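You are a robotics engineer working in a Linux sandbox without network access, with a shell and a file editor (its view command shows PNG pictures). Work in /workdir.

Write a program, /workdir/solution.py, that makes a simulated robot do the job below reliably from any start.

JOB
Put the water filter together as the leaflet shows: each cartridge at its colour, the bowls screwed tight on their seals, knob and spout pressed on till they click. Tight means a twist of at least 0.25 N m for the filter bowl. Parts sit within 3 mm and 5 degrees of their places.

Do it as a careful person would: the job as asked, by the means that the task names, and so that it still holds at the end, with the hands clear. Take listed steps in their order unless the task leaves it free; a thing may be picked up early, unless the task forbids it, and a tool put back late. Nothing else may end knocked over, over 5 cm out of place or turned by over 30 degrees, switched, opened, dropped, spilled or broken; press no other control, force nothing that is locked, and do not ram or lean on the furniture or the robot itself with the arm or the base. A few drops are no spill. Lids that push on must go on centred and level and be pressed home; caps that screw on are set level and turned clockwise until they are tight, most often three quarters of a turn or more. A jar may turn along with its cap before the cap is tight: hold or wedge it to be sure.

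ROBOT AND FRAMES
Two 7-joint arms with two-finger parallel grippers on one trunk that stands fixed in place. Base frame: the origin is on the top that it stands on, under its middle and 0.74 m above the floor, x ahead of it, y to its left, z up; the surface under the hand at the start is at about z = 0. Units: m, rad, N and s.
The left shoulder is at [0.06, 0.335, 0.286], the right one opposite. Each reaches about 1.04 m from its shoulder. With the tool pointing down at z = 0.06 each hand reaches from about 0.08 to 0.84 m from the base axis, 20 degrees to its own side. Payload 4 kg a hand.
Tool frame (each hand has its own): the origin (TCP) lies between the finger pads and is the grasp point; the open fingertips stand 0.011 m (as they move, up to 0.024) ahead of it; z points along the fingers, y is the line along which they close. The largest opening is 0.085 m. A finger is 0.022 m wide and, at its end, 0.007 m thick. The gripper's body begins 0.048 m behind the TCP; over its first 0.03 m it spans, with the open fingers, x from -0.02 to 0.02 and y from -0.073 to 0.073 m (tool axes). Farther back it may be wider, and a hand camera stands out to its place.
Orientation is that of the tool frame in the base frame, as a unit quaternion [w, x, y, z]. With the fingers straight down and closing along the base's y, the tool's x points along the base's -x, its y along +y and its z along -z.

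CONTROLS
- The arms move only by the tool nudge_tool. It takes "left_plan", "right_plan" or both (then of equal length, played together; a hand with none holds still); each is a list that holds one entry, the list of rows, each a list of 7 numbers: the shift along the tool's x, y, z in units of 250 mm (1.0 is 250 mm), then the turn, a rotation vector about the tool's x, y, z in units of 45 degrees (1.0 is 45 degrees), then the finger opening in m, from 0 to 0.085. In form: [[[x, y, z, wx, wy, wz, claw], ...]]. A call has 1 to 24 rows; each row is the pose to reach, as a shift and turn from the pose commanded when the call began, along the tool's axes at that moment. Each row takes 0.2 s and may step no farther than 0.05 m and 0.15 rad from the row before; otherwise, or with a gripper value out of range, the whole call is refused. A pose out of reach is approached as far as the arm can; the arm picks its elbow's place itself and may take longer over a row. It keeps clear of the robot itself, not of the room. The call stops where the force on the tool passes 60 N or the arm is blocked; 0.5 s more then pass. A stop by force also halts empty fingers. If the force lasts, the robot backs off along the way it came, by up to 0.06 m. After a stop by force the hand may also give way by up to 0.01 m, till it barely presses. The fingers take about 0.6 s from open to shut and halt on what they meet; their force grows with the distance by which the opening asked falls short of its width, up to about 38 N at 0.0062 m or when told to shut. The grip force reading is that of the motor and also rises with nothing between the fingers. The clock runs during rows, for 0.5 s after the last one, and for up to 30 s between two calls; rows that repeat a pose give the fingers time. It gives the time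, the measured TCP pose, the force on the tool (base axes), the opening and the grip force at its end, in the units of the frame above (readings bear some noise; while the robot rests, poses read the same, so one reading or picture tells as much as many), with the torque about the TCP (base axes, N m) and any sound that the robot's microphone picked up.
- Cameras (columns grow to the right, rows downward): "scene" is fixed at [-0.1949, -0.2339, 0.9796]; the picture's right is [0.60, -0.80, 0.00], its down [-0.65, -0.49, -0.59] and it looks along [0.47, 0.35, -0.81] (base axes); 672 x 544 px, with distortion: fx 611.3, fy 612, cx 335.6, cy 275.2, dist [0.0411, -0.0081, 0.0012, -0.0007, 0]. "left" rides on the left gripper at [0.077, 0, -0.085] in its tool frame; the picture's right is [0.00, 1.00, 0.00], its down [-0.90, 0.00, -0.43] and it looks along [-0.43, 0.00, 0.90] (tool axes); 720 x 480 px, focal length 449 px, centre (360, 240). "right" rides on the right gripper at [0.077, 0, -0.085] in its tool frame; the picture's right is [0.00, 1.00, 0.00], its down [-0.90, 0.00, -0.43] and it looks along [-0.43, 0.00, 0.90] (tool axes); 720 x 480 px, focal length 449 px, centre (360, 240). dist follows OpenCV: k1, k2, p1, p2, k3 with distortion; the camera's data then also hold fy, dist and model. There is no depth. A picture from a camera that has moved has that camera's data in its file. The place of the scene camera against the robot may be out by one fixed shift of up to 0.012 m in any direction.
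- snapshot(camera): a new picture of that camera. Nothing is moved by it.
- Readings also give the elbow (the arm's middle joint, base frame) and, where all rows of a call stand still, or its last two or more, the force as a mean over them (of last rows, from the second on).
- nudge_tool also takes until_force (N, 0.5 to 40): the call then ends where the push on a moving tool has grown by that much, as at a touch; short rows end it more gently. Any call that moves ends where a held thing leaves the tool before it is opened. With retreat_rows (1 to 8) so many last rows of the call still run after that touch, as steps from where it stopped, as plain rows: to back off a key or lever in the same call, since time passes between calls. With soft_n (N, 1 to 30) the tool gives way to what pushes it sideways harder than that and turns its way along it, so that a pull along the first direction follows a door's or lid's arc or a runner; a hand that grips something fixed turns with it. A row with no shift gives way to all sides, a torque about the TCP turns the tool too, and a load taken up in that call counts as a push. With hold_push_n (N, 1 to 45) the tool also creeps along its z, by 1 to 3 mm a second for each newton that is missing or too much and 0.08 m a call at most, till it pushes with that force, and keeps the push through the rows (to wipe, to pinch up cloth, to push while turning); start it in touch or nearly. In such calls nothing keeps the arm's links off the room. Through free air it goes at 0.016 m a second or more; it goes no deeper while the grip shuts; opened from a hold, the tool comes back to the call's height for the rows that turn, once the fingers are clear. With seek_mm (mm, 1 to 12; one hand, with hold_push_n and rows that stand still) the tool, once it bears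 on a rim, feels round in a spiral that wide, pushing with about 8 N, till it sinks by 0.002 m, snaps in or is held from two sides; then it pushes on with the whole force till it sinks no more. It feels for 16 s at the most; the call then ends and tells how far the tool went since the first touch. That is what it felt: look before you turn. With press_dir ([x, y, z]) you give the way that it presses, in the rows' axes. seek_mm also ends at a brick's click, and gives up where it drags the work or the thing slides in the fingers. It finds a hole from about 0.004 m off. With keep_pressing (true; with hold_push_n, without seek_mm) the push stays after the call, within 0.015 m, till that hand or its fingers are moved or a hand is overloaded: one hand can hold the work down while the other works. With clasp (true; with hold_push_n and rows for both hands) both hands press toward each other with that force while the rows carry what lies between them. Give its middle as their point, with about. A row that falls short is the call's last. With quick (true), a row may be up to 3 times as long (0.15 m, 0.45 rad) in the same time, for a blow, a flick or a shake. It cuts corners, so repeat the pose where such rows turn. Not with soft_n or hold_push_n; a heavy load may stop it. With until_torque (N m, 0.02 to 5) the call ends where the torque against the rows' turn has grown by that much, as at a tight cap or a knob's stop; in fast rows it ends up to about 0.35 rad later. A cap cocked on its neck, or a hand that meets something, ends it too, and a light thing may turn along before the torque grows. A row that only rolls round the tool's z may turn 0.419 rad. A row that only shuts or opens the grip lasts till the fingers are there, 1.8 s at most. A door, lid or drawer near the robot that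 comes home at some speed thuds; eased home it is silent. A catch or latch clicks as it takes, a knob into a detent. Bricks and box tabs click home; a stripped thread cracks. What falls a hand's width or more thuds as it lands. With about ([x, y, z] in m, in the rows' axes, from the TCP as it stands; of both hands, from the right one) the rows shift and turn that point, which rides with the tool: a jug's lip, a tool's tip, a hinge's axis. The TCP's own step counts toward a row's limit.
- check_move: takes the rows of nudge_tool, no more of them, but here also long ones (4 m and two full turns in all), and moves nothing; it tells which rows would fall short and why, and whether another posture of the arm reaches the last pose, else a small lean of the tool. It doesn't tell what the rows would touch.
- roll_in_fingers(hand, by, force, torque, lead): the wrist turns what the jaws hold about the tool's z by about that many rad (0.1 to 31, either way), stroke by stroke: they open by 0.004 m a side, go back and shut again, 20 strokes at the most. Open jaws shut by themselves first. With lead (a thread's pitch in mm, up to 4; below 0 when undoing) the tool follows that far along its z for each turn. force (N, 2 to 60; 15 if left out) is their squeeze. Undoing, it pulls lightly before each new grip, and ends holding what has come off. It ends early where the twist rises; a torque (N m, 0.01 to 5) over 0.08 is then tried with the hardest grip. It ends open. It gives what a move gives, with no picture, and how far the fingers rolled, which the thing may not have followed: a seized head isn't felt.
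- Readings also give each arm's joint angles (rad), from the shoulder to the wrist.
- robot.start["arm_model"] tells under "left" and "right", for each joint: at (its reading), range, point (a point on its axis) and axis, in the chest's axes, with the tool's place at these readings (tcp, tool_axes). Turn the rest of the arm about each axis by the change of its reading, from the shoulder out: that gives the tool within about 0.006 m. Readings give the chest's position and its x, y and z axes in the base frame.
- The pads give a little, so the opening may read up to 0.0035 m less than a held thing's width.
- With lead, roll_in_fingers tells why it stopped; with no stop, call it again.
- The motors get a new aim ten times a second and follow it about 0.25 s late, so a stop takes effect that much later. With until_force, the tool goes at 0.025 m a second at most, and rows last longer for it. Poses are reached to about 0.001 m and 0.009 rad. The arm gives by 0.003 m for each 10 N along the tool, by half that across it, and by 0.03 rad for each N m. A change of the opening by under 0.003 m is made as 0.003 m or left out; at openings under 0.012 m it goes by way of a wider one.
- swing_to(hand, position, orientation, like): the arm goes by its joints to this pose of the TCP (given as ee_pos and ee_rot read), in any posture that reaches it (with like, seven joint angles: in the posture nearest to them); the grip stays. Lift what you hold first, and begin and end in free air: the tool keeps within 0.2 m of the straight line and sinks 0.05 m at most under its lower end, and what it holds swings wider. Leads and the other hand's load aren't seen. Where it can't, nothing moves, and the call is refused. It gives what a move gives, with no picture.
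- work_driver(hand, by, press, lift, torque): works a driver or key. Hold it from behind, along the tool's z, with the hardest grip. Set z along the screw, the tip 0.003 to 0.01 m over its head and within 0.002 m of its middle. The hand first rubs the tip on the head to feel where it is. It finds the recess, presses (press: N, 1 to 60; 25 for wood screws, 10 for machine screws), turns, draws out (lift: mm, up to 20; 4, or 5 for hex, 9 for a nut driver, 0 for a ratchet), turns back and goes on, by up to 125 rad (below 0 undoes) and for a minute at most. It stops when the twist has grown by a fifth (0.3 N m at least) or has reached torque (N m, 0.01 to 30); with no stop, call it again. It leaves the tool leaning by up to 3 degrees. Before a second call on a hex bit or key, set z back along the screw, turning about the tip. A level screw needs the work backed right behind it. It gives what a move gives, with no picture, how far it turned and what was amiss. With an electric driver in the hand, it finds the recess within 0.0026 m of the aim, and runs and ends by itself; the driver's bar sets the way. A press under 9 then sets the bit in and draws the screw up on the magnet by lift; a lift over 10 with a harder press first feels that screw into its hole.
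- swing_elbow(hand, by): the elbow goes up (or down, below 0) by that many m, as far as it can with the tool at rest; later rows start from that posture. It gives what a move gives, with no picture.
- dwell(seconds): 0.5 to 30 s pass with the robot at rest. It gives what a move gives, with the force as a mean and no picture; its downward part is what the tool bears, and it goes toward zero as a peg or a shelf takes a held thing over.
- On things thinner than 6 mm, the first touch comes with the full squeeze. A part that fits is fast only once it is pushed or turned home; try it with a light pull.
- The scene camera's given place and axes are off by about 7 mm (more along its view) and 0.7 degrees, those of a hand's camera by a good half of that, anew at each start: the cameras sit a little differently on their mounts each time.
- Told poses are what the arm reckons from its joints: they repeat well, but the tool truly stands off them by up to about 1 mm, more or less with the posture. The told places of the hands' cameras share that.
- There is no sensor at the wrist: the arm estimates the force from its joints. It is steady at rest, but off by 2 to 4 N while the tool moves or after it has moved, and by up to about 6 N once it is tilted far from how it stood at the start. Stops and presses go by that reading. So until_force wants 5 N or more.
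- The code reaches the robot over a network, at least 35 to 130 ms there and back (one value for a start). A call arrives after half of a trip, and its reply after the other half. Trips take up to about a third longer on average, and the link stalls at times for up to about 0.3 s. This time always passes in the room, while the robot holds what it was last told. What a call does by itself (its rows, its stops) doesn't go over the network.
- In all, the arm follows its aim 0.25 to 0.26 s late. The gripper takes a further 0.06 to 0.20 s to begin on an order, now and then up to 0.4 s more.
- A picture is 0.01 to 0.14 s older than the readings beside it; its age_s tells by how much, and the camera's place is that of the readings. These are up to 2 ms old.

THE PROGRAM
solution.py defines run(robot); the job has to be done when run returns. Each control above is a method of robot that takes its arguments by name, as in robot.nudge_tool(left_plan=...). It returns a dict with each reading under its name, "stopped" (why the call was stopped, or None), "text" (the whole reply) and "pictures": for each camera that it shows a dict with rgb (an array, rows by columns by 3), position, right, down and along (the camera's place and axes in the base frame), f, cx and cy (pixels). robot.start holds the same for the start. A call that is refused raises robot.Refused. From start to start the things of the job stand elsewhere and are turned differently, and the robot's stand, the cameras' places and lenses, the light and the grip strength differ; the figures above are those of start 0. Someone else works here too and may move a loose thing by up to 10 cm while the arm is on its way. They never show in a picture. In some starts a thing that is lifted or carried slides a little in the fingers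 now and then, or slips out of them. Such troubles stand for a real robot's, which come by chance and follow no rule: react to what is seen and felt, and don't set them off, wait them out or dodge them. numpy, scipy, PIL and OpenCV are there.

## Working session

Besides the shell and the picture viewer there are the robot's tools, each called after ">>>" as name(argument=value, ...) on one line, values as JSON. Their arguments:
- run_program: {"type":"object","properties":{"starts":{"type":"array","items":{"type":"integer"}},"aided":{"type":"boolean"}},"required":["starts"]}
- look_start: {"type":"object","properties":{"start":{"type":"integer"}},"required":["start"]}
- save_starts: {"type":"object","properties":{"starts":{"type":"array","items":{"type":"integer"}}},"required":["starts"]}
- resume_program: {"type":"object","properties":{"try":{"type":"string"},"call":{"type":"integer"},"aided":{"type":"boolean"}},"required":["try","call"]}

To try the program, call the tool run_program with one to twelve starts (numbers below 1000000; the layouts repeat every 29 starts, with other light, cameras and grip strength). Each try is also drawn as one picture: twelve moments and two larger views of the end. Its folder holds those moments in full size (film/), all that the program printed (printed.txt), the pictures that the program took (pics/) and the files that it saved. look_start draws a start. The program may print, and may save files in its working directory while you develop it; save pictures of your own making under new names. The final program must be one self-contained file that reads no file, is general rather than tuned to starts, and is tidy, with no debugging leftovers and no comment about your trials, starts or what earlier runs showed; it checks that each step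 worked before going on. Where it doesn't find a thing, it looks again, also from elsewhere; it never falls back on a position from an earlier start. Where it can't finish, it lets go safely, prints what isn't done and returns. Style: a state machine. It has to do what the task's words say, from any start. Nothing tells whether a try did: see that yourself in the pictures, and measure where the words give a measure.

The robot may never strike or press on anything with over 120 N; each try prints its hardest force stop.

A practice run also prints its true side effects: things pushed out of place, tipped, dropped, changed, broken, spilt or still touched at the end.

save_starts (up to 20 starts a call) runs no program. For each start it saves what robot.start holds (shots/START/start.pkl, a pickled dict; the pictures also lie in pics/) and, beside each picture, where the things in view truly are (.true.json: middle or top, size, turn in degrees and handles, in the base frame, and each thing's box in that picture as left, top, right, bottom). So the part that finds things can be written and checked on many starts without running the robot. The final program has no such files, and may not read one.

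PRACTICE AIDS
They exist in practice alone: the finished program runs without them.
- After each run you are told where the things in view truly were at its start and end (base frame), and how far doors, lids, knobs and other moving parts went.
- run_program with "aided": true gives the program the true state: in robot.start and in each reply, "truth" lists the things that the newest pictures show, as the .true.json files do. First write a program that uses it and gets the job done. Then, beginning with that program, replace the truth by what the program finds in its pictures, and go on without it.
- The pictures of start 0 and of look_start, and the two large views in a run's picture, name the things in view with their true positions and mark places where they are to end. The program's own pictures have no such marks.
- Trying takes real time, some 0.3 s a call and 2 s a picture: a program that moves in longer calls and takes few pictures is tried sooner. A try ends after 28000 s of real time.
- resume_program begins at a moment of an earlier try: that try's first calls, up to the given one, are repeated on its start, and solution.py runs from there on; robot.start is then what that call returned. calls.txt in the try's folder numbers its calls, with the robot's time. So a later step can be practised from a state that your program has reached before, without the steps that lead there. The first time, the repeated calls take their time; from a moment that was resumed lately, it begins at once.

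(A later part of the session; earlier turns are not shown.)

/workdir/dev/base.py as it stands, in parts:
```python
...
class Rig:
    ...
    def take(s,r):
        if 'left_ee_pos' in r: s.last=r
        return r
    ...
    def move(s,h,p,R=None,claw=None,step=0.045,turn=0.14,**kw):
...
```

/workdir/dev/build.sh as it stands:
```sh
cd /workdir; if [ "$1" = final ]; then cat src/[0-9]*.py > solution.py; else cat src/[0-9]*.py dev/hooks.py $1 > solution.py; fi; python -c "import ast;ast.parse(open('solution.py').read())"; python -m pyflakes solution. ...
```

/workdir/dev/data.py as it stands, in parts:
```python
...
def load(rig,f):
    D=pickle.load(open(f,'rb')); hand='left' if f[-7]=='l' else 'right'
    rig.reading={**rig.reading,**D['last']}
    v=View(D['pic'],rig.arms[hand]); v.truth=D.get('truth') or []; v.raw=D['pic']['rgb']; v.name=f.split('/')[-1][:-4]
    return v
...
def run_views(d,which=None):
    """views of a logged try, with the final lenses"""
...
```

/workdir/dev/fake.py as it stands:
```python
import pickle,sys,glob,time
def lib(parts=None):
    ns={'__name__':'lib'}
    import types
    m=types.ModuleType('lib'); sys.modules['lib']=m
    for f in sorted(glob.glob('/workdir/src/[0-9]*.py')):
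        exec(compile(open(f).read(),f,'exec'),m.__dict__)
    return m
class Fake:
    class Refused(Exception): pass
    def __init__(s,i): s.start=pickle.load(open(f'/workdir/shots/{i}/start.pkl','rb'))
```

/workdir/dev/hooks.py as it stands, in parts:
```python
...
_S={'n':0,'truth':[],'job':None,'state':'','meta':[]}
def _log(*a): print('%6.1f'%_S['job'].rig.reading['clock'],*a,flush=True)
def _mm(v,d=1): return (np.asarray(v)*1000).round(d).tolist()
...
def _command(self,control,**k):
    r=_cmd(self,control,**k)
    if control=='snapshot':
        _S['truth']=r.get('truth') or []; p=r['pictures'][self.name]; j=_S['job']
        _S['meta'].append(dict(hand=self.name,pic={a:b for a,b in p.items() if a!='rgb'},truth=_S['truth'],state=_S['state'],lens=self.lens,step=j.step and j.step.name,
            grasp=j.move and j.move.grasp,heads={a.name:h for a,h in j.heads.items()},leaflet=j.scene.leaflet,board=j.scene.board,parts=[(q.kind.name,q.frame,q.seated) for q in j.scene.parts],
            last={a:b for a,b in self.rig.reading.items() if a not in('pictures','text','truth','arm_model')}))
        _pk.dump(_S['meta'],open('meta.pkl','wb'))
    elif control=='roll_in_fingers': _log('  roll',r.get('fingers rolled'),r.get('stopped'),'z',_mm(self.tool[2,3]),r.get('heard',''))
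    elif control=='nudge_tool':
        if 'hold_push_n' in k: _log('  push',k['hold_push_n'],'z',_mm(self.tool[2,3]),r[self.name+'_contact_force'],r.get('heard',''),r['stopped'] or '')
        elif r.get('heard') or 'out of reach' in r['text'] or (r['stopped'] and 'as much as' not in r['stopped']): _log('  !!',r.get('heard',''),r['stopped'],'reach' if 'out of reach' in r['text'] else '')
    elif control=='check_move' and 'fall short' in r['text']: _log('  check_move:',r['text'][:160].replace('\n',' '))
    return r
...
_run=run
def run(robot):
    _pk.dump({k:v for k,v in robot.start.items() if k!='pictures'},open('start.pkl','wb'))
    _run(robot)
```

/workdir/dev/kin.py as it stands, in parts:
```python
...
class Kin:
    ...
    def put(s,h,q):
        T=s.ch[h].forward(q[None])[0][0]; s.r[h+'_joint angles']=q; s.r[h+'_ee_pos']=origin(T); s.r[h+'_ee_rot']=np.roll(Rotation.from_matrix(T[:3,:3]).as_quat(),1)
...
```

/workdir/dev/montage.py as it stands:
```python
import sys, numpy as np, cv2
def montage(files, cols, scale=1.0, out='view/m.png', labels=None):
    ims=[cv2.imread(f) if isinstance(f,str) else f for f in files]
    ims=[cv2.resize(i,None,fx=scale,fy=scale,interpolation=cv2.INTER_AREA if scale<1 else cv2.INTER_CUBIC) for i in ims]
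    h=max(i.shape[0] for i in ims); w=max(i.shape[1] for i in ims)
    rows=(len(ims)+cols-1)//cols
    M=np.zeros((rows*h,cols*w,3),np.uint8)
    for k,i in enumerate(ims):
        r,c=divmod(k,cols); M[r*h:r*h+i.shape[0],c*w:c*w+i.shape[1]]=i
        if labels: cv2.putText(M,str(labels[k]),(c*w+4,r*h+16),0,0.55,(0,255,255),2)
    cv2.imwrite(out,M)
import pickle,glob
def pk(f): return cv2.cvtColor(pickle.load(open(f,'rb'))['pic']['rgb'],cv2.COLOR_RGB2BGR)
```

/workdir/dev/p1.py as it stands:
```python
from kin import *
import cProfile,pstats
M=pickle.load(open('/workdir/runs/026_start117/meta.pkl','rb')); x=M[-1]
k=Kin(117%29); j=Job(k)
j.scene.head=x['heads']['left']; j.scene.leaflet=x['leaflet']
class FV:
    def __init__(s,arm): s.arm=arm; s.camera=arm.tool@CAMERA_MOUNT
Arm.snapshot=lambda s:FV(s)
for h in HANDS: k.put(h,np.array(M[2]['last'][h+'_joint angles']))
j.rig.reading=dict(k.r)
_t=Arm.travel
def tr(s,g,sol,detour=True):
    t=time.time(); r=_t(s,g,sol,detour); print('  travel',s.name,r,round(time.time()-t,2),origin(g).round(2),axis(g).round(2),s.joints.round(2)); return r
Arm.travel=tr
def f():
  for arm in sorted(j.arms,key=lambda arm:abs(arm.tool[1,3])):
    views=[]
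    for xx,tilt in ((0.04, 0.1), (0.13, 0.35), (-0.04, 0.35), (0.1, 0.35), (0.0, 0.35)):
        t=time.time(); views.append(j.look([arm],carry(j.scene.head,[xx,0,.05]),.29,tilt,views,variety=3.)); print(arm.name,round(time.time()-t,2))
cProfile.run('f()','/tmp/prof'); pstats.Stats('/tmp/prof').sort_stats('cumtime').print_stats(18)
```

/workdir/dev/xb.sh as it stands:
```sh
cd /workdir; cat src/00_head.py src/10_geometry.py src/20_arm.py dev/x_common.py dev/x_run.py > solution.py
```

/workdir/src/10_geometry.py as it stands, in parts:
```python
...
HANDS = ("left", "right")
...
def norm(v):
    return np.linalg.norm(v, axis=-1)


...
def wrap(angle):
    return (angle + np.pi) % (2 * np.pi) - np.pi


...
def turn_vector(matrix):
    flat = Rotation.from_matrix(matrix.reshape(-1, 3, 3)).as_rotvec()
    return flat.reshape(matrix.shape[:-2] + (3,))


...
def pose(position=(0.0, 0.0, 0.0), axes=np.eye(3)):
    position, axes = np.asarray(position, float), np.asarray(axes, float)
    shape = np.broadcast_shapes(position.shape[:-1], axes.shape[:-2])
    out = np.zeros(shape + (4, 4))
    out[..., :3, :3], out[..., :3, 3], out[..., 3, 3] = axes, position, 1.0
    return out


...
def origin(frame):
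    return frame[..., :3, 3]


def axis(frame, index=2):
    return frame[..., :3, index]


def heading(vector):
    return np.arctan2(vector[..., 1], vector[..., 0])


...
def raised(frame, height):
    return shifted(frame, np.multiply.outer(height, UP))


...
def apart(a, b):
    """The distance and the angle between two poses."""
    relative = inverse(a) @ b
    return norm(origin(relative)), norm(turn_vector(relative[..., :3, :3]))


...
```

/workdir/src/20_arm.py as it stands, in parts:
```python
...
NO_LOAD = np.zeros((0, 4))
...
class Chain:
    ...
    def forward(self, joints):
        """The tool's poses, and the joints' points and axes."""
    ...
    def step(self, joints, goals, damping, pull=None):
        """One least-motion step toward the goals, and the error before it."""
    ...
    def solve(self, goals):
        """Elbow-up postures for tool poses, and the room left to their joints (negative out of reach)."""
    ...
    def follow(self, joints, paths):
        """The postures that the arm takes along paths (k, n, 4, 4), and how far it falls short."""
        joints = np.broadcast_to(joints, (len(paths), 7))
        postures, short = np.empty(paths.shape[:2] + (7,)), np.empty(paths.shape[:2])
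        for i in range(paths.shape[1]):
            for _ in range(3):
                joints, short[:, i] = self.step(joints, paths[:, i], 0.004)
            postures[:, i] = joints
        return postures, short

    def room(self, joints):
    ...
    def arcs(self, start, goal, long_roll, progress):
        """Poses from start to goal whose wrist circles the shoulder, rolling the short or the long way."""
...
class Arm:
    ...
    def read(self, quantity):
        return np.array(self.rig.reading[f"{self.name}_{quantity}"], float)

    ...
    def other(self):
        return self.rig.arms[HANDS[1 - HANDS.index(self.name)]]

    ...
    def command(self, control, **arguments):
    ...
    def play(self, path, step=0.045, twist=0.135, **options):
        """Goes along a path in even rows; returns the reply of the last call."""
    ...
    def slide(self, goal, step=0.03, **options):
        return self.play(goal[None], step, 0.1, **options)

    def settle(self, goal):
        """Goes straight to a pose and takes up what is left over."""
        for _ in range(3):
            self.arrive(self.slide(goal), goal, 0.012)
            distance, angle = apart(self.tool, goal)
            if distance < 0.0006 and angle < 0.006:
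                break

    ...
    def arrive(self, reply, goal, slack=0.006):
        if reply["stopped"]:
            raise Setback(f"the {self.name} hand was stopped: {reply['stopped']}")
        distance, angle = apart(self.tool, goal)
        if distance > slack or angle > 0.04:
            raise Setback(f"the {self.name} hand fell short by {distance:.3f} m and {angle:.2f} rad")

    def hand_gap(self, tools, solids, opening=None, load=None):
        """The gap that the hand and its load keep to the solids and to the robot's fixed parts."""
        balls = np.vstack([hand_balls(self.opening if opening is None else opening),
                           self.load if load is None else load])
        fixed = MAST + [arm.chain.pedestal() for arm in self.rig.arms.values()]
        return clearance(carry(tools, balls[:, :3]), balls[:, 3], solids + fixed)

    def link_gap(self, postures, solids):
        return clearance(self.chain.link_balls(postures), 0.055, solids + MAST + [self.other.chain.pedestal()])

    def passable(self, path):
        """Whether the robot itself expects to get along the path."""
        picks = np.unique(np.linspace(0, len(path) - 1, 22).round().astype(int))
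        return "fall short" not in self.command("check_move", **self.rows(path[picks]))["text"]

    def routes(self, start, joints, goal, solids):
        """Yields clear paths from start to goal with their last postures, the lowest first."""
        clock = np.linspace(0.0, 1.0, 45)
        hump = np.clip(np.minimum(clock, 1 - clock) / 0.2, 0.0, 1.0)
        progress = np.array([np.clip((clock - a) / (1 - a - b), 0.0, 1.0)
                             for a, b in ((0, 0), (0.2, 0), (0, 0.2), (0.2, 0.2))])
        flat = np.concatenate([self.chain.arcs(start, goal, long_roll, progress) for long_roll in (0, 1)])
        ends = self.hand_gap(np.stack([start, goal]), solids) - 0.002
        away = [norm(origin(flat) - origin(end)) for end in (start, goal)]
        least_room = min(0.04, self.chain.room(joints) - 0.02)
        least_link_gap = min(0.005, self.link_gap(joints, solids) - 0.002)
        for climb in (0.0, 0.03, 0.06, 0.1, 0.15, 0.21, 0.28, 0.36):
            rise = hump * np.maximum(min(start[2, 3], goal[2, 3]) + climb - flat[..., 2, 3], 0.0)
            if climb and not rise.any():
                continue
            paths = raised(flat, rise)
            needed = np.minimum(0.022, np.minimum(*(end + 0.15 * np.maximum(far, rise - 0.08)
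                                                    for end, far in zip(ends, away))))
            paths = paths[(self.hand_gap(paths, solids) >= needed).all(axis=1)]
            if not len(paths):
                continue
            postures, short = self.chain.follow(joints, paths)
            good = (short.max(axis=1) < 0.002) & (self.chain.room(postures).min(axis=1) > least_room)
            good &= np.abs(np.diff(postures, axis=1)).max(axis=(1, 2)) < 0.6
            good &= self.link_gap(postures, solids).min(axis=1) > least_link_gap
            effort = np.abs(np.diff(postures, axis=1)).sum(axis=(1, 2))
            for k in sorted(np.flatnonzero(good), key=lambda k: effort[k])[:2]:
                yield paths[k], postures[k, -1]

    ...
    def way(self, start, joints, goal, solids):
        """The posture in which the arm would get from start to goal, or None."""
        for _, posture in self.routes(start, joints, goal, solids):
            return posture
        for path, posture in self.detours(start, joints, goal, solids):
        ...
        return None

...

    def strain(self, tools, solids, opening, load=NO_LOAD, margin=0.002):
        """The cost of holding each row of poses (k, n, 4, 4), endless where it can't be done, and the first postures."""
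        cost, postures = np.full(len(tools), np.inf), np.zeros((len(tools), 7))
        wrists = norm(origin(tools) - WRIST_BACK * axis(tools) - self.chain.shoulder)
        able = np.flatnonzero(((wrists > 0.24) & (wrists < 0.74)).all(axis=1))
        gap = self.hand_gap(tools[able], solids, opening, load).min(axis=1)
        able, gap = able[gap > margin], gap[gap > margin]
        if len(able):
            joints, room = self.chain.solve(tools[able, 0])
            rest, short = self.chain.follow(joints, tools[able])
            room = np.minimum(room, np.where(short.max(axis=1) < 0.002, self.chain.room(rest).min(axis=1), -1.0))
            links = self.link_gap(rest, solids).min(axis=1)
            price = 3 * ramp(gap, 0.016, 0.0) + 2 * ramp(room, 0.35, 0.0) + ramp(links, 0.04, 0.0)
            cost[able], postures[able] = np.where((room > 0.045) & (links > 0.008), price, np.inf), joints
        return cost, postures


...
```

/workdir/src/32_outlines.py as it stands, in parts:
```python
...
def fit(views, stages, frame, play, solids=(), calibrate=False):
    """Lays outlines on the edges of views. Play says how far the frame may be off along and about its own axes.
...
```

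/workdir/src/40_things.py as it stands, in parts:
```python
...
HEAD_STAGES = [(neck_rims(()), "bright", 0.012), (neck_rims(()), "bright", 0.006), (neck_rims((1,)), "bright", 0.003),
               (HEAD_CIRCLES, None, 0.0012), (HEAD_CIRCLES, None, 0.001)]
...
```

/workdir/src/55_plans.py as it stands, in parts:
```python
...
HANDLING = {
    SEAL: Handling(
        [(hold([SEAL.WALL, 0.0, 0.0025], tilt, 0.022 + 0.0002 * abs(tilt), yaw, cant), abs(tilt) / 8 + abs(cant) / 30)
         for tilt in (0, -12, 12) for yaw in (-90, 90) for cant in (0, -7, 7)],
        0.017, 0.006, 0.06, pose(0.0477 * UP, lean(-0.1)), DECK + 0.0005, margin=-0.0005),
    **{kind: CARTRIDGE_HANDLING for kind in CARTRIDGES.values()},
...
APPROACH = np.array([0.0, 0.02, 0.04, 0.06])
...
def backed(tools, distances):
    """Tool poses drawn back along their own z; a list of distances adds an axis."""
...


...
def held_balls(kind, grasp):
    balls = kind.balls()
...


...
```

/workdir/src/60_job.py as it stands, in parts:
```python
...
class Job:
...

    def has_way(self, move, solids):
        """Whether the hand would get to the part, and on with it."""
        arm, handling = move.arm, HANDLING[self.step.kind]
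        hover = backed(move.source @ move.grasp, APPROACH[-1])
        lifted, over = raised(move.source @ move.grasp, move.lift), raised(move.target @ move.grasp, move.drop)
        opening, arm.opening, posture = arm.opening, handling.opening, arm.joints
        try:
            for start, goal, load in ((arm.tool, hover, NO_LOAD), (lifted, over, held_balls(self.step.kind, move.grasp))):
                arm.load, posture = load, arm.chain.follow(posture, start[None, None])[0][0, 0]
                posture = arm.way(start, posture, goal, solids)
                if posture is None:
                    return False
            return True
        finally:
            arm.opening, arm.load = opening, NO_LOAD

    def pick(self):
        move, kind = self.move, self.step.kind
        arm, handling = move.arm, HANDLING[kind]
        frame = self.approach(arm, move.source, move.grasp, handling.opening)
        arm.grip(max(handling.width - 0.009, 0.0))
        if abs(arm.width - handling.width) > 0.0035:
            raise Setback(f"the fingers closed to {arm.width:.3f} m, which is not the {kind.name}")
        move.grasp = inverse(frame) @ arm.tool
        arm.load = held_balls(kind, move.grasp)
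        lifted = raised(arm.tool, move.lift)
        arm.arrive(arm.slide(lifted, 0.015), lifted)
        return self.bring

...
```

```bash
cd /workdir && python - <<'E'
p='src/20_arm.py'; s=open(p).read()
a=s.index('    def routes(self, start, joints, goal, solids):'); b=s.index('    def strain(self')
new='''    def feasible(self, joints, paths, solids):
        """The postures along paths (k, n, 4, 4) from a posture, and which of them the arm can take."""
        postures, short = self.chain.follow(joints, paths)
        good = (short < 0.002) & (self.chain.room(postures) > min(0.04, np.min(self.chain.room(joints)) - 0.02))
        good &= self.link_gap(postures, solids) > min(0.005, np.min(self.link_gap(joints, solids)) - 0.002)
        good[:, 1:] &= np.abs(np.diff(postures, axis=1)).max(axis=2) < 0.6
        return postures, good

    def routes(self, start, joints, goal, solids):
        """Yields clear paths of the tool from start to goal with their last postures, the lowest first."""
        clock = np.linspace(0.0, 1.0, 36)
        hump = np.clip(np.minimum(clock, 1 - clock) / 0.2, 0.0, 1.0)
        progress = np.array([np.clip((clock - a) / (1 - a - b), 0.0, 1.0)
                             for a, b in ((0, 0), (0.2, 0), (0, 0.2), (0.2, 0.2))])
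        flat = np.concatenate([self.chain.arcs(start, goal, long_roll, progress) for long_roll in (0, 1)])
        ends = self.hand_gap(np.stack([start, goal]), solids) - 0.002
        away = [norm(origin(flat) - origin(end)) for end in (start, goal)]
        for climb in (0.0, 0.03, 0.06, 0.1, 0.15, 0.21, 0.28, 0.36):
            rise = hump * np.maximum(min(start[2, 3], goal[2, 3]) + climb - flat[..., 2, 3], 0.0)
            if climb and not rise.any():
                continue
            paths = raised(flat, rise)
            needed = np.minimum(0.022, np.minimum(*(end + 0.15 * np.maximum(far, rise - 0.08)
                                                    for end, far in zip(ends, away))))
            paths = paths[(self.hand_gap(paths, solids) >= needed).all(axis=1)]
            if len(paths):
                postures, good = self.feasible(joints, paths, solids)
                effort = np.abs(np.diff(postures, axis=1)).sum(axis=(1, 2))
                for k in sorted(np.flatnonzero(good.all(axis=1)), key=lambda k: effort[k])[:2]:
                    yield paths[k], postures[k, -1]

    def swing_way(self, start, joints, goal, solids):
        """How far to rise before and to sink after a clear swing of the joints, and the posture between; or None."""
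        rises = np.array([0.0, 0.02, 0.04, 0.07, 0.1, 0.14, 0.18, 0.23, 0.28])
        upright, room = self.chain.solve(goal[None])
        columns = raised(np.stack([start, goal])[:, None], rises)
        postures, good = self.feasible(np.stack([joints, upright[0]]), columns, solids)
        gaps = self.hand_gap(columns, solids)
        good = np.cumprod(good & (gaps > np.minimum(gaps[:, :1], 0.01) - 0.002), axis=1) * (gaps > 0.03)
        pairs = sorted(itertools.product(np.flatnonzero(good[0]), np.flatnonzero(good[1])), key=sum)
        for i, j in pairs if room[0] > 0 else ():
            between_joints = np.linspace(postures[0, i], postures[1, j], 30)
            if (self.hand_gap(self.chain.forward(between_joints)[0], solids).min() > 0.03
                    and self.link_gap(between_joints, solids).min() > 0.015):
                return rises[i], rises[j], postures[1, j]
        return None

    def has_way(self, start, goal, solids):
        """Whether the arm, standing upright at start, would get to the goal."""
        joints = self.chain.solve(start[None])[0][0]
        return bool(self.swing_way(start, joints, goal, solids) or next(self.routes(start, joints, goal, solids), None))

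    def swing(self, posture, goal):
        """Goes by the joints, in legs short enough to keep to the even way between the two postures."""
        legs = np.linspace(self.joints, posture, math.ceil(np.abs(posture - self.joints)[:6].max()) + 1)[1:]
        for joints, tool in zip(legs, [*self.chain.forward(legs)[0][:-1], goal]):
            turning = np.roll(Rotation.from_matrix(tool[:3, :3]).as_quat(), 1)
            self.arrive(self.command("swing_to", hand=self.name, position=origin(tool).tolist(),
                                     orientation=turning.tolist(), like=joints.tolist()), tool, 0.012)

    def travel(self, goal, solids):
        """Takes the hand to a pose through free air; False if there is no way.

        Along a path of the tool the elbow drifts sideways; where it would go too far, the arm swings instead.
        """
        solids = solids + self.other.chain.solids(self.other.joints)
        routes = list(itertools.islice(self.routes(self.tool, self.joints, goal, solids), 2))
        for drift in (0.7, np.inf):
            for path, posture in routes:
                if abs(posture[2]) < drift and self.passable(path):
                    self.parked = False
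                    self.arrive(self.play(path), goal, 0.012)
                    return True
            if drift < np.inf and (way := self.swing_way(self.tool, self.joints, goal, solids)):
                rise, sink, posture = way
                self.parked = False
                self.glide(raised(self.tool, rise))
                self.swing(posture, raised(goal, sink))
                self.glide(goal)
                return True
        return False

'''
s=s[:a]+new+s[b:]
s=s.replace('''    def settle(self, goal):
''','''    def glide(self, goal):
        """Goes straight to a pose in free air, unless it is there."""
        if apart(self.tool, goal)[0] > 0.003:
            self.arrive(self.slide(goal, 0.04), goal, 0.012)

    def settle(self, goal):
''')
s=s.replace('''            for _ in range(3):
                joints, short[:, i] = self.step(joints, paths[:, i], 0.004)
''','''            for _ in range(3):
                joints, short[:, i] = self.step(joints, paths[:, i], 0.004)
                if short[:, i].max() < 0.0015:
                    break
''')
open(p,'w').write(s)
p='src/60_job.py'; s=open(p).read()
a=s.index('    def has_way(self, move, solids):'); b=s.index('    def pick(self):')
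s=s[:a]+'''    def has_way(self, move, solids):
        """Whether the hand would get to the part, and on with it."""
        arm, kind = move.arm, self.step.kind
        grasp, opening = move.source @ move.grasp, arm.opening
        arm.opening = HANDLING[kind].opening
        able = arm.has_way(arm.tool, backed(grasp, APPROACH[-1]), solids + kind.solids(move.source))
        arm.load = held_balls(kind, move.grasp)
        able = able and arm.has_way(raised(grasp, move.lift), raised(move.target @ move.grasp, move.drop), solids)
        arm.opening, arm.load = opening, NO_LOAD
        return able

'''+s[b:]
open(p,'w').write(s)
p='dev/kin.py'; s=open(p).read()
s+='''    def swing_to(s,hand,position,orientation,like):
        q=np.array(like)[None]; G=pose(position,Rotation.from_quat(np.roll(orientation,-1)).as_matrix())[None]
        for _ in range(4): q,_e=s.ch[hand].step(q,G,.004)
        s.r['clock']+=.6+2.9*np.abs(q[0]-s.r[hand+'_joint angles']).max(); s.put(hand,q[0]); s.swings+=1; return dict(s.r)
    swings=0
'''
open(p,'w').write(s)
E
cd dev && sed -i 's/def tr(s,g,sol,detour=True):/def tr(s,g,sol):/; s/_t(s,g,sol,detour)/_t(s,g,sol)/' p1.py && python p1.py 2>&1 | cut -c1-150 | head -48
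```

```text
  travel left True 0.07 [0.11 0.65 0.48] [ 0.  0. -1.] [-0.85  0.03  0.58  1.28 -0.02  1.84  0.03]
  travel right True 0.41 [0.39 0.06 0.34] [ 0.11  0.21 -0.97] [ 0.84  0.32 -0.    1.39 -0.06  1.2  -0.05]
right 0.56
  travel right True 0.07 [ 0.38 -0.06  0.33] [ 0.15  0.19 -0.97] [ 0.84  0.08  0.22  1.72 -0.09  1.1  -1.1 ]
right 0.16
  travel right True 0.07 [0.33 0.14 0.33] [ 0.14  0.21 -0.97] [ 0.89  0.4  -0.28  1.32  0.15  1.19  1.22]
right 0.14
  travel right True 0.07 [ 0.29 -0.03  0.32] [ 0.24  0.18 -0.95] [ 0.54 -0.01 -0.44  1.89  0.12  0.98  2.74]
right 0.16
  travel right True 0.07 [0.31 0.03 0.31] [ 0.3   0.47 -0.83] [ 0.46 -0.02 -0.47  2.06 -0.1   0.51  0.59]
right 0.15
  travel right True 0.09 [ 0.11 -0.65  0.48] [ 0.  0. -1.] [-1.4   0.04  0.    1.26 -0.    1.84  0.  ]
  travel left True 0.08 [0.38 0.11 0.34] [ 0.16 -0.11 -0.98] [ 0.19  0.06 -0.43  1.71  0.02  1.18  0.01]
left 0.28
  travel left True 0.06 [ 0.32 -0.    0.33] [ 0.23 -0.09 -0.97] [ 0.44  0.18 -0.68  1.66  0.3   1.18  0.57]
left 0.16
  travel left True 0.07 [0.44 0.21 0.34] [-0.04 -0.03 -1.  ] [ 0.16  0.23 -0.15  1.5  -0.01  1.45 -0.93]
left 0.17
  travel left True 0.06 [0.36 0.16 0.32] [ 0.09 -0.29 -0.95] [ 0.21 -0.04 -0.1   1.92 -0.28  1.1  -2.08]
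left 0.16
  travel left True 0.08 [0.27 0.14 0.32] [ 0.3  -0.   -0.95] [ 0.86 -0.18 -0.12  2.04  0.26  1.12  2.07]
left 0.18
Mon Dec 28 22:53:20 2026    /tmp/prof

         1008607 function calls (1008335 primitive calls) in 2.124 seconds

   Ordered by: cumulative time
   List reduced from 318 to 18 due to restriction <18>

   ncalls  tottime  percall  cumtime  percall filename:lineno(function)
        1    0.000    0.000    2.124    2.124 {built-in method builtins.exec}
        1    0.000    0.000    2.124    2.124 <string>:1(<module>)
        1    0.000    0.000    2.124    2.124 /workdir/dev/p1.py:15(f)
       10    0.002    0.000    2.123    0.212 /workdir/src/60_job.py:55(look)
       12    0.000    0.000    1.193    0.099 /workdir/dev/p1.py:12(tr)
       12    0.000    0.000    1.188    0.099 /workdir/src/20_arm.py:320(travel)
     2653    0.110    0.000    1.081    0.000 /workdir/src/20_arm.py:55(step)
       10    0.001    0.000    0.864    0.086 /workdir/src/20_arm.py:342(strain)
       34    0.002    0.000    0.850    0.025 /workdir/src/20_arm.py:268(routes)
       53    0.007    0.000    0.751    0.014 /workdir/src/20_arm.py:82(follow)
       12    0.014    0.001    0.646    0.054 /workdir/src/20_arm.py:67(solve)
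       21    0.001    0.000    0.633    0.030 /workdir/src/20_arm.py:260(feasible)
     3085    0.131    0.000    0.583    0.000 /workdir/src/10_geometry.py:40(turn_vector)
      121    0.139    0.001    0.579    0.005 /workdir/src/10_geometry.py:159(clearance)
       52    0.001    0.000    0.424    0.008 /workdir/src/20_arm.py:245(hand_gap)
     3084    0.379    0.000    0.424    0.000 /workdir/src/20_arm.py:42(forward)
     2317    0.089    0.000    0.382    0.000 /workdir/src/10_geometry.py:151(distance)
    29414    0.314    0.000    0.314    0.000 {method 'reduce' of 'numpy.ufunc' objects}
```

```bash
cd /workdir && python - <<'E'
p='dev/hooks.py'; s=open(p).read()
s=s.replace("""def _log(*a): print('%6.1f'%_S['job'].rig.reading['clock'],*a,flush=True)""","""_LOG=open('log.txt','w')
def _log(*a): _print('%6.1f'%_S['job'].rig.reading['clock'],*a,flush=True,file=_LOG)
import builtins as _b
_print=_b.print
def print(*a):
    _log('>>',*a)
    if not str(a[0]).startswith('Setback'): _print(*a)""")
s=s.replace("""    _run(robot)
""","""    try: _run(robot)
    except Exception: _log(_tb.format_exc()); _print('CRASH',_tb.format_exc()[-300:])
    _print('setbacks',_S['job'].setbacks)
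""")
s=s.replace("""    elif control=='roll_in_fingers':""","""    elif control=='swing_to': _S['swings']=_S.get('swings',0)+1; _log('   swing',r['stopped'] or '')
    elif control=='roll_in_fingers':""")
open(p,'w').write(s)
E
sh dev/build.sh
```

```text
(no output)
```

>>> run_program(starts=[116,117], aided=true)

```text
start 116: the program ran to its end; ended at 751 s after 532 calls; force stops 0; side effects: none; picture: runs/028_start116/film.png
truly, at the start (base frame, m): rubber seal middle [0.244, 0.319, 0.023], turned -87.0 degrees; white cartridge middle [0.452, 0.507, 0.052], turned -85.0 degrees; rubber seal middle [0.248, 0.24, 0.023], turned -87.0 degrees; green cartridge middle [0.326, 0.573, 0.052], turned 80.0 degrees; rubber seal middle [0.252, 0.16, 0.023], turned -87.0 degrees; black cartridge middle [0.177, 0.42, 0.052], turned -42.0 degrees; filter bowl middle [0.193, -0.097, 0.028], turned -83.0 degrees; filter bowl middle [0.413, -0.061, 0.028], turned 94.0 degrees; filter bowl middle [0.447, -0.258, 0.028], turned 146.0 degrees; spout middle [0.257, 0.055, 0.086], turned 3.0 degrees; tap knob middle [0.12, 0.05, 0.013], turned 103.0 degrees; leaflet middle [0.627, 0.27, 0.133], turned -97.0 degrees; parts board middle [0.249, 0.208, 0.016], turned -87.0 degrees
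truly, at the end (base frame, m): rubber seal middle [0.394, 0.329, 0.037], turned -61.0 degrees; white cartridge middle [0.434, 0.498, 0.052], turned -126.0 degrees; rubber seal middle [0.395, 0.24, 0.037], turned -82.0 degrees; green cartridge middle [0.326, 0.573, 0.052], turned 80.0 degrees; rubber seal middle [0.394, 0.153, 0.037], turned -77.0 degrees; black cartridge middle [0.177, 0.42, 0.052], turned -42.0 degrees; filter bowl middle [0.193, -0.097, 0.028], turned -83.0 degrees; filter bowl middle [0.413, -0.061, 0.028], turned 94.0 degrees; filter bowl middle [0.447, -0.258, 0.028], turned 146.0 degrees; spout middle [0.256, 0.044, 0.086], turned 4.0 degrees; tap knob middle [0.12, 0.05, 0.013], turned 103.0 degrees
Not done: white cartridge at the white neck, green cartridge at the green neck, black cartridge at the black neck, bowl at the white neck, bowl at the green neck, bowl at the black neck, knob, spout.
setbacks 14

start 117: the program ran to its end; ended at 469 s after 326 calls; force stops 0; side effects: none; picture: runs/028_start117/film.png
truly, at the start (base frame, m): rubber seal middle [0.261, 0.2, 0.023], turned -100.0 degrees; white cartridge middle [0.449, 0.344, 0.052], turned 166.0 degrees; rubber seal middle [0.247, 0.121, 0.023], turned -100.0 degrees; green cartridge middle [0.421, 0.448, 0.052], turned -64.0 degrees; rubber seal middle [0.234, 0.042, 0.023], turned -100.0 degrees; black cartridge middle [0.338, 0.38, 0.052], turned -111.0 degrees; filter bowl middle [0.242, -0.243, 0.028], turned -123.0 degrees; filter bowl middle [0.529, -0.096, 0.028], turned -104.0 degrees; filter bowl middle [0.424, -0.234, 0.028], turned -99.0 degrees; spout middle [0.216, -0.061, 0.086], turned -10.0 degrees; tap knob middle [0.119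, -0.104, 0.013], turned -70.0 degrees; parts board middle [0.242, 0.089, 0.016], turned -100.0 degrees; leaflet middle [0.637, 0.226, 0.133], turned -98.0 degrees
truly, at the end (base frame, m): rubber seal middle [0.394, 0.228, 0.037], turned -87.0 degrees; white cartridge middle [0.449, 0.344, 0.052], turned 166.0 degrees; rubber seal middle [0.394, 0.14, 0.037], turned -99.0 degrees; green cartridge middle [0.421, 0.448, 0.052], turned -64.0 degrees; rubber seal middle [0.394, 0.053, 0.037], turned -88.0 degrees; black cartridge middle [0.338, 0.38, 0.052], turned -111.0 degrees; filter bowl middle [0.242, -0.243, 0.028], turned -123.0 degrees; filter bowl middle [0.529, -0.096, 0.028], turned -104.0 degrees; filter bowl middle [0.424, -0.234, 0.028], turned -99.0 degrees; spout middle [0.217, -0.061, 0.086], turned -10.0 degrees; tap knob middle [0.119, -0.104, 0.013], turned -70.0 degrees
Not done: white cartridge at the white neck, green cartridge at the green neck, black cartridge at the black neck, bowl at the white neck, bowl at the green neck, bowl at the black neck, knob, spout.
setbacks 0
```

```bash
cd /workdir; cut -c1-150 runs/028_start116/log.txt | head -130
```

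```text
   0.0 survey  #0
   5.3    swing 
   9.8    swing 
  19.6 calibrate  #3
  23.4    swing 
  26.4    swing 
  32.6    swing 
  58.0    swing 
  62.6    swing 
  82.1    swing 
  87.3    left head [394.4, 241.0, 0.0] -89.87 lens [-3.0, 1.4, -7.3] [0.6, 8.1, -1.4]
  87.3    right head [393.4, 239.4, -0.1] -89.97 lens [-1.0, -0.7, 0.6] [-11.2, 8.0, -1.6]
  87.3    lost []
  87.3 search  #13
  87.3    lost []
  87.3 examine [seal at the white neck] #13
 120.1    swing 
 122.8    swing 
 125.6    swing 
 133.5    refit 2 share 0.77 moved 2.8 err [-0.1, 1.9, -1.1] tilt 1/0
 133.5    err [-0.1, 1.9, -1.1] tilt 1/0
 133.5 loosen  #15
 147.6    refit 1 share 0.86 moved 1.8 err [-1.7, 1.1, -0.5] tilt 0/0
 152.3    feel short 1.0 z 38.6
 161.6 examine [seal at the white neck] #16
 178.4    refit 2 share 0.63 moved 0.4 err [-0.0, 1.2, -0.9] tilt 18/18
 178.4    err [-0.0, 1.2, -0.9] tilt 18/18
 178.4 plan  #18
 178.4    right hold [30.0, 5.0, 26.0] tilt 7 on head cpu 0.4
 178.4 pick  #18
 187.7    swing 
 190.7    swing 
 193.8    swing 
 195.3    refit 1 share 0.90 moved 1.6 err [-1.1, 0.2, -0.9] tilt 18/18
 199.3    feel short 0.7 z 52.1
 201.8    width 0.0045 36.2
 201.8 bring  #19
 203.8 lower  #19
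 203.8    hand: expected err [1.0, 9.2, -0.3] tilt 6/6 fitted err [-1.4, 1.2, -0.0] tilt 6/6
 208.7    feel short 9.8 z 76.3
 210.9 check  #20
 223.6    refit 1 share 0.81 moved 1.3 err [-0.4, 1.1, 0.2] tilt 1/0
 223.6 examine [seal at the green neck] #21
 229.3    refit 2 share 0.75 moved 2.1 err [-0.4, 0.1, 2.1] tilt 1/0
 229.3    err [-0.4, 0.1, 2.1] tilt 1/0
 229.3 loosen  #23
 232.4    swing 
 235.1    swing 
 237.9    swing 
 245.2    refit 1 share 0.88 moved 1.7 err [-2.1, 0.1, -0.5] tilt 0/0
 251.4    feel short 1.1 z 37.6
 258.0 examine [seal at the green neck] #24
 274.0    refit 2 share 0.86 moved 1.5 err [0.5, 1.5, 0.1] tilt 17/19
 274.0    err [0.5, 1.5, 0.1] tilt 17/19
 274.0 plan  #26
 274.0    right hold [29.0, 0.0, 24.0] tilt 7 on head cpu 0.5
 274.0 pick  #26
 287.4    refit 1 share 0.91 moved 3.1 err [-0.5, -1.5, 0.1] tilt 17/19
 293.6    feel short 0.8 z 51.3
 295.9    width 0.0075 40.0
 295.9 bring  #27
 297.6 lower  #27
 297.6    hand: expected err [1.2, 0.9, -1.7] tilt 6/3 fitted err [0.6, -0.7, -1.3] tilt 4/3
 302.6    feel short 10.5 z 74.8
 304.7 check  #28
 316.8    refit 1 share 0.81 moved 1.2 err [0.1, 2.1, -0.3] tilt 2/0
 316.8 examine [seal at the black neck] #29
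 321.9    refit 2 share 0.85 moved 0.9 err [-0.3, 0.7, 2.1] tilt 1/0
 321.9    err [-0.3, 0.7, 2.1] tilt 1/0
 321.9 loosen  #31
 326.2    swing 
 329.3    swing 
 337.4    refit 1 share 0.78 moved 1.5 err [-1.7, 0.7, -0.5] tilt 0/0
 343.7    feel short 0.3 z 37.5
 351.0 examine [seal at the black neck] #32
 362.6    swing 
 365.8    swing 
 368.7    refit 2 share 0.85 moved 0.4 err [0.4, 1.2, 2.0] tilt 17/20
 368.7    err [0.4, 1.2, 2.0] tilt 17/20
 368.7 plan  #34
 368.7    left hold [29.0, 0.0, 24.0] tilt 7 on head cpu 0.7
 368.7 pick  #34
 371.4    refit 1 share 0.77 moved 2.4 err [-1.5, -0.3, 2.0] tilt 17/20
 377.3    feel short 1.6 z 38.7
 378.4 >> Setback in pick: the fingers closed to 0.000 m, which is not the seal.
 378.4 recover  #35
 381.2 examine [seal at the black neck] #35
 385.8    refit 2 share 0.89 moved 0.9 err [0.4, 0.5, 2.0] tilt 19/20
 385.8    err [0.4, 0.5, 2.0] tilt 19/20
 385.8 plan  #37
 385.8    right hold [29.0, 0.0, 24.0] tilt 7 on head cpu 0.7
 385.8 pick  #37
 390.0    swing 
 393.3    swing 
 401.1    refit 1 share 0.89 moved 1.7 err [-1.1, 1.2, 2.0] tilt 19/20
 407.4    feel short 1.0 z 53.4
 408.6 >> Setback in pick: the fingers closed to 0.000 m, which is not the seal.
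 408.6 recover  #38
 411.3 examine [seal at the black neck] #38
 422.3    swing 
 425.0    swing 
 428.9    refit 2 share 0.68 moved 1.0 err [0.7, 1.4, 2.2] tilt 15/18
 428.9    err [0.7, 1.4, 2.2] tilt 15/18
 428.9 plan  #40
 428.9    left hold [29.0, 0.0, 24.0] tilt 7 on head cpu 0.7
 428.9 pick  #40
 432.5    refit 1 share 0.76 moved 1.8 err [-0.2, -0.1, 2.2] tilt 15/18
 438.3    feel short 3.0 z 41.2
 439.4 >> Setback in pick: the fingers closed to 0.000 m, which is not the seal.
 439.4 recover  #41
 442.2 examine [seal at the black neck] #41
 445.7    refit 2 share 0.80 moved 1.9 err [-0.4, -0.1, 0.7] tilt 16/18
 445.7    err [-0.4, -0.1, 0.7] tilt 16/18
 445.7 plan  #43
 445.7    left hold [29.0, 0.0, 24.0] tilt 7 on head cpu 0.7
 445.7 pick  #43
 451.4    refit 1 share 0.74 moved 2.6 err [1.6, 1.6, 0.7] tilt 16/18
 457.3    feel short 2.8 z 38.8
 458.2 >> Setback in pick: the fingers closed to 0.000 m, which is not the seal.
 458.2 recover  #44
 461.0 examine [seal at the black neck] #44
 466.1    refit 2 share 0.72 moved 0.8 err [0.6, 0.9, 1.7] tilt 18/18
 466.1    err [0.6, 0.9, 1.7] tilt 18/18
 466.1 plan  #46
 466.1    left hold [27.0, 0.0, 24.0] tilt -0 on head cpu 0.6
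 466.1 pick  #46
 468.7    refit 1 share 0.82 moved 1.4 err [-0.4, 0.0, 1.7] tilt 18/18
 474.2    feel short 0.7 z 53.3
 476.3 >> Setback in pick: the part slipped out of the left hand.
 476.3 recover  #47
```

```bash
cd /workdir && cut -c1-150 runs/028_start117/log.txt | grep -v swing | awk '$1>200' | head -60
```

```text
 213.8    refit 1 share 0.78 moved 0.8 err [-1.2, -0.6, -0.7] tilt 1/0
 213.8 examine [seal at the green neck] #21
 220.6    refit 2 share 0.72 moved 1.0 err [-1.7, -1.0, 0.4] tilt 1/0
 220.6    err [-1.7, -1.0, 0.4] tilt 1/0
 220.6 loosen  #23
 235.4    refit 1 share 0.81 moved 1.5 err [-0.2, -0.6, -0.5] tilt 0/0
 241.2    feel short 1.4 z 36.6
 248.6 examine [seal at the green neck] #24
 267.6    refit 2 share 0.84 moved 1.7 err [-1.7, -0.5, 0.9] tilt 20/20
 267.6    err [-1.7, -0.5, 0.9] tilt 20/20
 267.6 plan  #26
 267.6    left hold [27.0, 0.0, 24.0] tilt -0 on head cpu 0.6
 267.6 pick  #26
 275.9    refit 1 share 0.95 moved 0.3 err [-1.5, -0.1, 0.9] tilt 20/20
 280.6    feel short 0.6 z 52.4
 283.0    width 0.0071 42.7
 283.0 bring  #27
 284.6 lower  #27
 284.6    hand: expected err [1.3, 0.3, 1.0] tilt 6/6 fitted err [-1.5, 0.5, 0.1] tilt 6/6
 289.4    feel short 11.2 z 75.0
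 291.9 check  #28
 293.6    refit 1 share 0.80 moved 1.2 err [-0.9, 0.3, 0.4] tilt 4/0
 293.6 examine [seal at the black neck] #29
 299.5    refit 2 share 0.85 moved 2.3 err [-1.4, -0.2, -0.8] tilt 0/0
 299.5    err [-1.4, -0.2, -0.8] tilt 0/0
 299.5 loosen  #31
 304.6    refit 1 share 0.85 moved 1.5 err [-0.1, -1.1, -0.5] tilt 0/0
 310.6    feel short 1.2 z 37.6
 319.6 examine [seal at the black neck] #32
 324.0    refit 2 share 0.91 moved 0.6 err [-2.3, -0.4, -0.9] tilt 18/19
 324.0    err [-2.3, -0.4, -0.9] tilt 18/19
 324.0 plan  #34
 324.0    left hold [29.0, 0.0, 24.0] tilt 7 on head cpu 0.4
 324.0 pick  #34
 327.0    refit 1 share 0.97 moved 1.3 err [-1.1, -0.8, -0.9] tilt 18/19
 332.1    feel short 1.1 z 50.3
 334.9    width 0.0076 42.8
 334.9 bring  #35
 338.5 lower  #35
 338.5    hand: expected err [1.5, -1.5, -0.6] tilt 6/4 fitted err [0.3, -2.3, -2.2] tilt 3/4
 343.6    feel short 9.2 z 73.7
 346.2 check  #36
 349.1    refit 1 share 0.78 moved 1.4 err [-1.5, -1.3, -1.0] tilt 3/0
 349.1 examine [white cartridge at the white neck] #37
 352.5 search  #38
 383.8    lost []
 383.8 examine [white cartridge at the white neck] #46
 385.6 search  #47
 418.2    lost []
 418.2 examine [white cartridge at the white neck] #55
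 420.0 search  #56
 422.6    lost []
 422.6 examine [white cartridge at the white neck] #57
 425.2 search  #58
 427.9    lost []
 427.9 examine [white cartridge at the white neck] #59
 430.5 search  #60
 433.0    lost []
 433.0 examine [white cartridge at the white neck] #61
 435.6 search  #62
```

```bash
cd /workdir/dev && cat > c1.py <<'E'
from data import *
for d in sys.argv[1:]:
    vs=list(run_views(d,lambda x:x['state'] in('calibrate',)))
    last=pickle.load(open(glob.glob('/workdir/runs/'+d)[0]+'/meta.pkl','rb'))[-1]
    for h in HANDS:
        V=[v for v in vs if v.arm.name==h]; H=last['heads'][h]; a=V[0].arm
        print(d,h,(origin(H)*1000).round(1),(origin(a.lens)*1000).round(1),(turn_vector(a.lens[:3,:3])*1000).round(1))
        for v in V:
            F,q=fit([v],HEAD_STAGES[2:],H,[.003,.003,0,0,0,.02]); G,q2=fit([v],HEAD_STAGES[2:],H,[.003,.003,.003,0,0,.02])
            print('  ',v.index,'xy',((origin(F)-origin(H))*1000).round(2)[:2],'yaw',np.degrees(wrap(heading(axis(F,0))-heading(axis(H,0)))).round(2),round(q,2),'xyz',((origin(G)-origin(H))*1000).round(2),'age',v.meta['pic'].get('age_s'),'cam',origin(v.camera).round(2),axis(v.camera).round(2),'yaw',np.degrees(heading(axis(v.camera,0))).round())
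E
python c1.py 028_start116 028_start117 026_start116
```

```text
028_start116 left [394.4 241.    0. ] [-3.   1.4 -7.3] [ 0.6  8.1 -1.4]
   3 xy [0.27 0.04] yaw -0.09 0.88 xyz [0.25 0.02 0.35] age 0.035 cam [0.43 0.18 0.45] [-0.23  0.02 -0.97] yaw -81.0
   4 xy [ 0.   -0.09] yaw -0.03 0.75 xyz [ 0.95  0.53 -1.88] age 0.026 cam [ 0.36 -0.02  0.42] [ 0.03  0.45 -0.89] yaw -155.0
   5 xy [ 0.17 -0.12] yaw 0.03 0.77 xyz [ 0.12 -0.26 -0.42] age 0.039 cam [0.44 0.41 0.42] [-0.14 -0.46 -0.88] yaw -17.0
   6 xy [-0.26  0.53] yaw 0.16 0.78 xyz [ 0.2   0.34 -0.96] age 0.045 cam [0.26 0.14 0.42] [ 0.43  0.1  -0.9 ] yaw 133.0
   7 xy [-0.2  -0.01] yaw -0.12 0.87 xyz [-0.22  0.    0.03] age 0.046 cam [0.29 0.32 0.42] [ 0.38 -0.28 -0.88] yaw 54.0
028_start116 right [ 3.934e+02  2.394e+02 -1.000e-01] [-1.  -0.7  0.6] [-11.2   8.   -1.6]
   8 xy [ 0.01 -0.04] yaw 0.0 0.99 xyz [ 0.02 -0.07  0.25] age 0.044 cam [0.43 0.18 0.44] [-0.17 -0.08 -0.98] yaw -36.0
   9 xy [-0.28  0.07] yaw 0.13 0.96 xyz [-0.3  -0.03  0.28] age 0.042 cam [ 0.44 -0.02  0.42] [-0.25  0.38 -0.89] yaw -118.0
   10 xy [-0.07  0.06] yaw 0.03 0.94 xyz [ 0.    0.04 -0.21] age 0.04 cam [0.26 0.28 0.42] [ 0.45 -0.11 -0.89] yaw 47.0
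   11 xy [-0.15 -0.06] yaw -0.05 0.87 xyz [-0.09  0.03 -0.07] age 0.054 cam [0.22 0.01 0.37] [ 0.55  0.42 -0.72] yaw 126.0
   12 xy [ 0.2 -0. ] yaw -0.06 0.97 xyz [ 0.24  0.01 -0.19] age 0.047 cam [0.29 0.16 0.42] [ 0.42  0.17 -0.89] yaw 83.0
028_start117 left [ 3.93e+02  1.39e+02 -1.00e-01] [ 1.1  1.3 -2.7] [-0.1 -6.1 -3.2]
   8 xy [ 0.32 -0.04] yaw -0.01 1.0 xyz [ 0.32 -0.05  0.05] age 0.115 cam [0.43 0.08 0.44] [-0.2   0.15 -0.97] yaw -126.0
   9 xy [-0.11  0.41] yaw -0.0 1.0 xyz [ 0.18  0.82 -1.03] age 0.106 cam [ 0.28 -0.07  0.42] [ 0.3   0.34 -0.89] yaw 169.0
   10 xy [-0.2  -0.33] yaw 0.08 0.98 xyz [-0.38 -0.49 -0.61] age 0.097 cam [0.5  0.26 0.42] [-0.39 -0.28 -0.88] yaw -54.0
   11 xy [-0.    0.09] yaw -0.17 1.0 xyz [ 0.13 -0.2  -0.71] age 0.115 cam [0.33 0.25 0.38] [ 0.2  -0.65 -0.73] yaw 18.0
   12 xy [-0.04 -0.03] yaw -0.04 0.99 xyz [ 0.15 -0.06 -0.3 ] age 0.093 cam [0.17 0.14 0.37] [ 0.68 -0.01 -0.73] yaw 90.0
028_start117 right [3.946e+02 1.400e+02 1.000e-01] [ 5.2  2.4 -3.2] [ 2.4 -9.3 -3.6]
   3 xy [0.   0.02] yaw 0.0 0.99 xyz [ 0.03  0.06 -0.29] age 0.094 cam [0.43 0.07 0.44] [-0.23  0.04 -0.97] yaw -81.0
   4 xy [ 0.11 -0.23] yaw -0.03 0.97 xyz [ 0.13 -0.41  0.47] age 0.11 cam [ 0.43 -0.12  0.42] [-0.14  0.46 -0.88] yaw -162.0
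   5 xy [-0.07 -0.16] yaw -0.03 0.94 xyz [ 0.01 -0.25 -0.32] age 0.093 cam [0.29 0.26 0.42] [ 0.28 -0.34 -0.9 ] yaw 11.0
   6 xy [0.06 0.12] yaw 0.04 0.9 xyz [ 0.07  0.14 -0.06] age 0.123 cam [0.26 0.04 0.42] [ 0.48 -0.01 -0.88] yaw 90.0
   7 xy [0.06 0.21] yaw -0.05 0.83 xyz [0.13 0.18 0.13] age 0.11 cam [0.58 0.   0.37] [-0.55  0.22 -0.81] yaw -36.0
026_start116 left [394.4 241.2   0. ] [ 0.8 -0.1 -7.2] [-2.5 -0.7 -3.1]
   3 xy [0.08 0.28] yaw -0.0 0.82 xyz [0.09 0.19 0.59] age 0.032 cam [0.43 0.22 0.44] [-0.21 -0.14 -0.97] yaw -54.0
   4 xy [ 0.07 -0.14] yaw -0.13 0.77 xyz [ 0.17  0.24 -0.51] age 0.02 cam [ 0.35 -0.02  0.42] [ 0.04  0.44 -0.89] yaw -155.0
   5 xy [-0.24 -0.16] yaw -0.02 0.81 xyz [-0.24 -0.19 -0.06] age 0.048 cam [0.36 0.41 0.42] [ 0.15 -0.46 -0.88] yaw 18.0
   6 xy [-0.57  0.4 ] yaw 0.28 0.77 xyz [-0.37  0.36 -1.06] age 0.035 cam [0.26 0.14 0.42] [ 0.44  0.1  -0.89] yaw 133.0
   7 xy [ 0.22 -0.12] yaw 0.02 0.79 xyz [-0.01 -0.24 -0.43] age 0.031 cam [0.58 0.37 0.38] [-0.59 -0.3  -0.75] yaw -93.0
026_start116 right [393.4 239.8  -0. ] [0. 0. 0.] [0. 0. 0.]
   8 xy [0.39 4.39] yaw -0.22 0.95 xyz [ 0.26  4.1  -1.97] age 0.037 cam [0.43 0.18 0.44] [-0.17 -0.07 -0.98] yaw -36.0
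   9 xy [ 4.99 -0.47] yaw -0.28 0.97 xyz [ 4.95 -0.64  0.43] age 0.025 cam [ 0.44 -0.02  0.42] [-0.24  0.39 -0.89] yaw -119.0
   10 xy [-4.26  0.78] yaw 0.0 0.98 xyz [-3.98  0.88 -1.45] age 0.046 cam [0.26 0.28 0.42] [ 0.44 -0.11 -0.89] yaw 47.0
   11 xy [-1.71 -1.1 ] yaw 0.56 0.38 xyz [-0.8  -0.82 -1.71] age 0.05 cam [0.21 0.01 0.37] [ 0.55  0.4  -0.73] yaw 126.0
   12 xy [-3.54 -1.21] yaw -0.08 0.98 xyz [-3.39 -1.09 -0.55] age 0.04 cam [0.29 0.16 0.42] [ 0.41  0.17 -0.89] yaw 83.0
```

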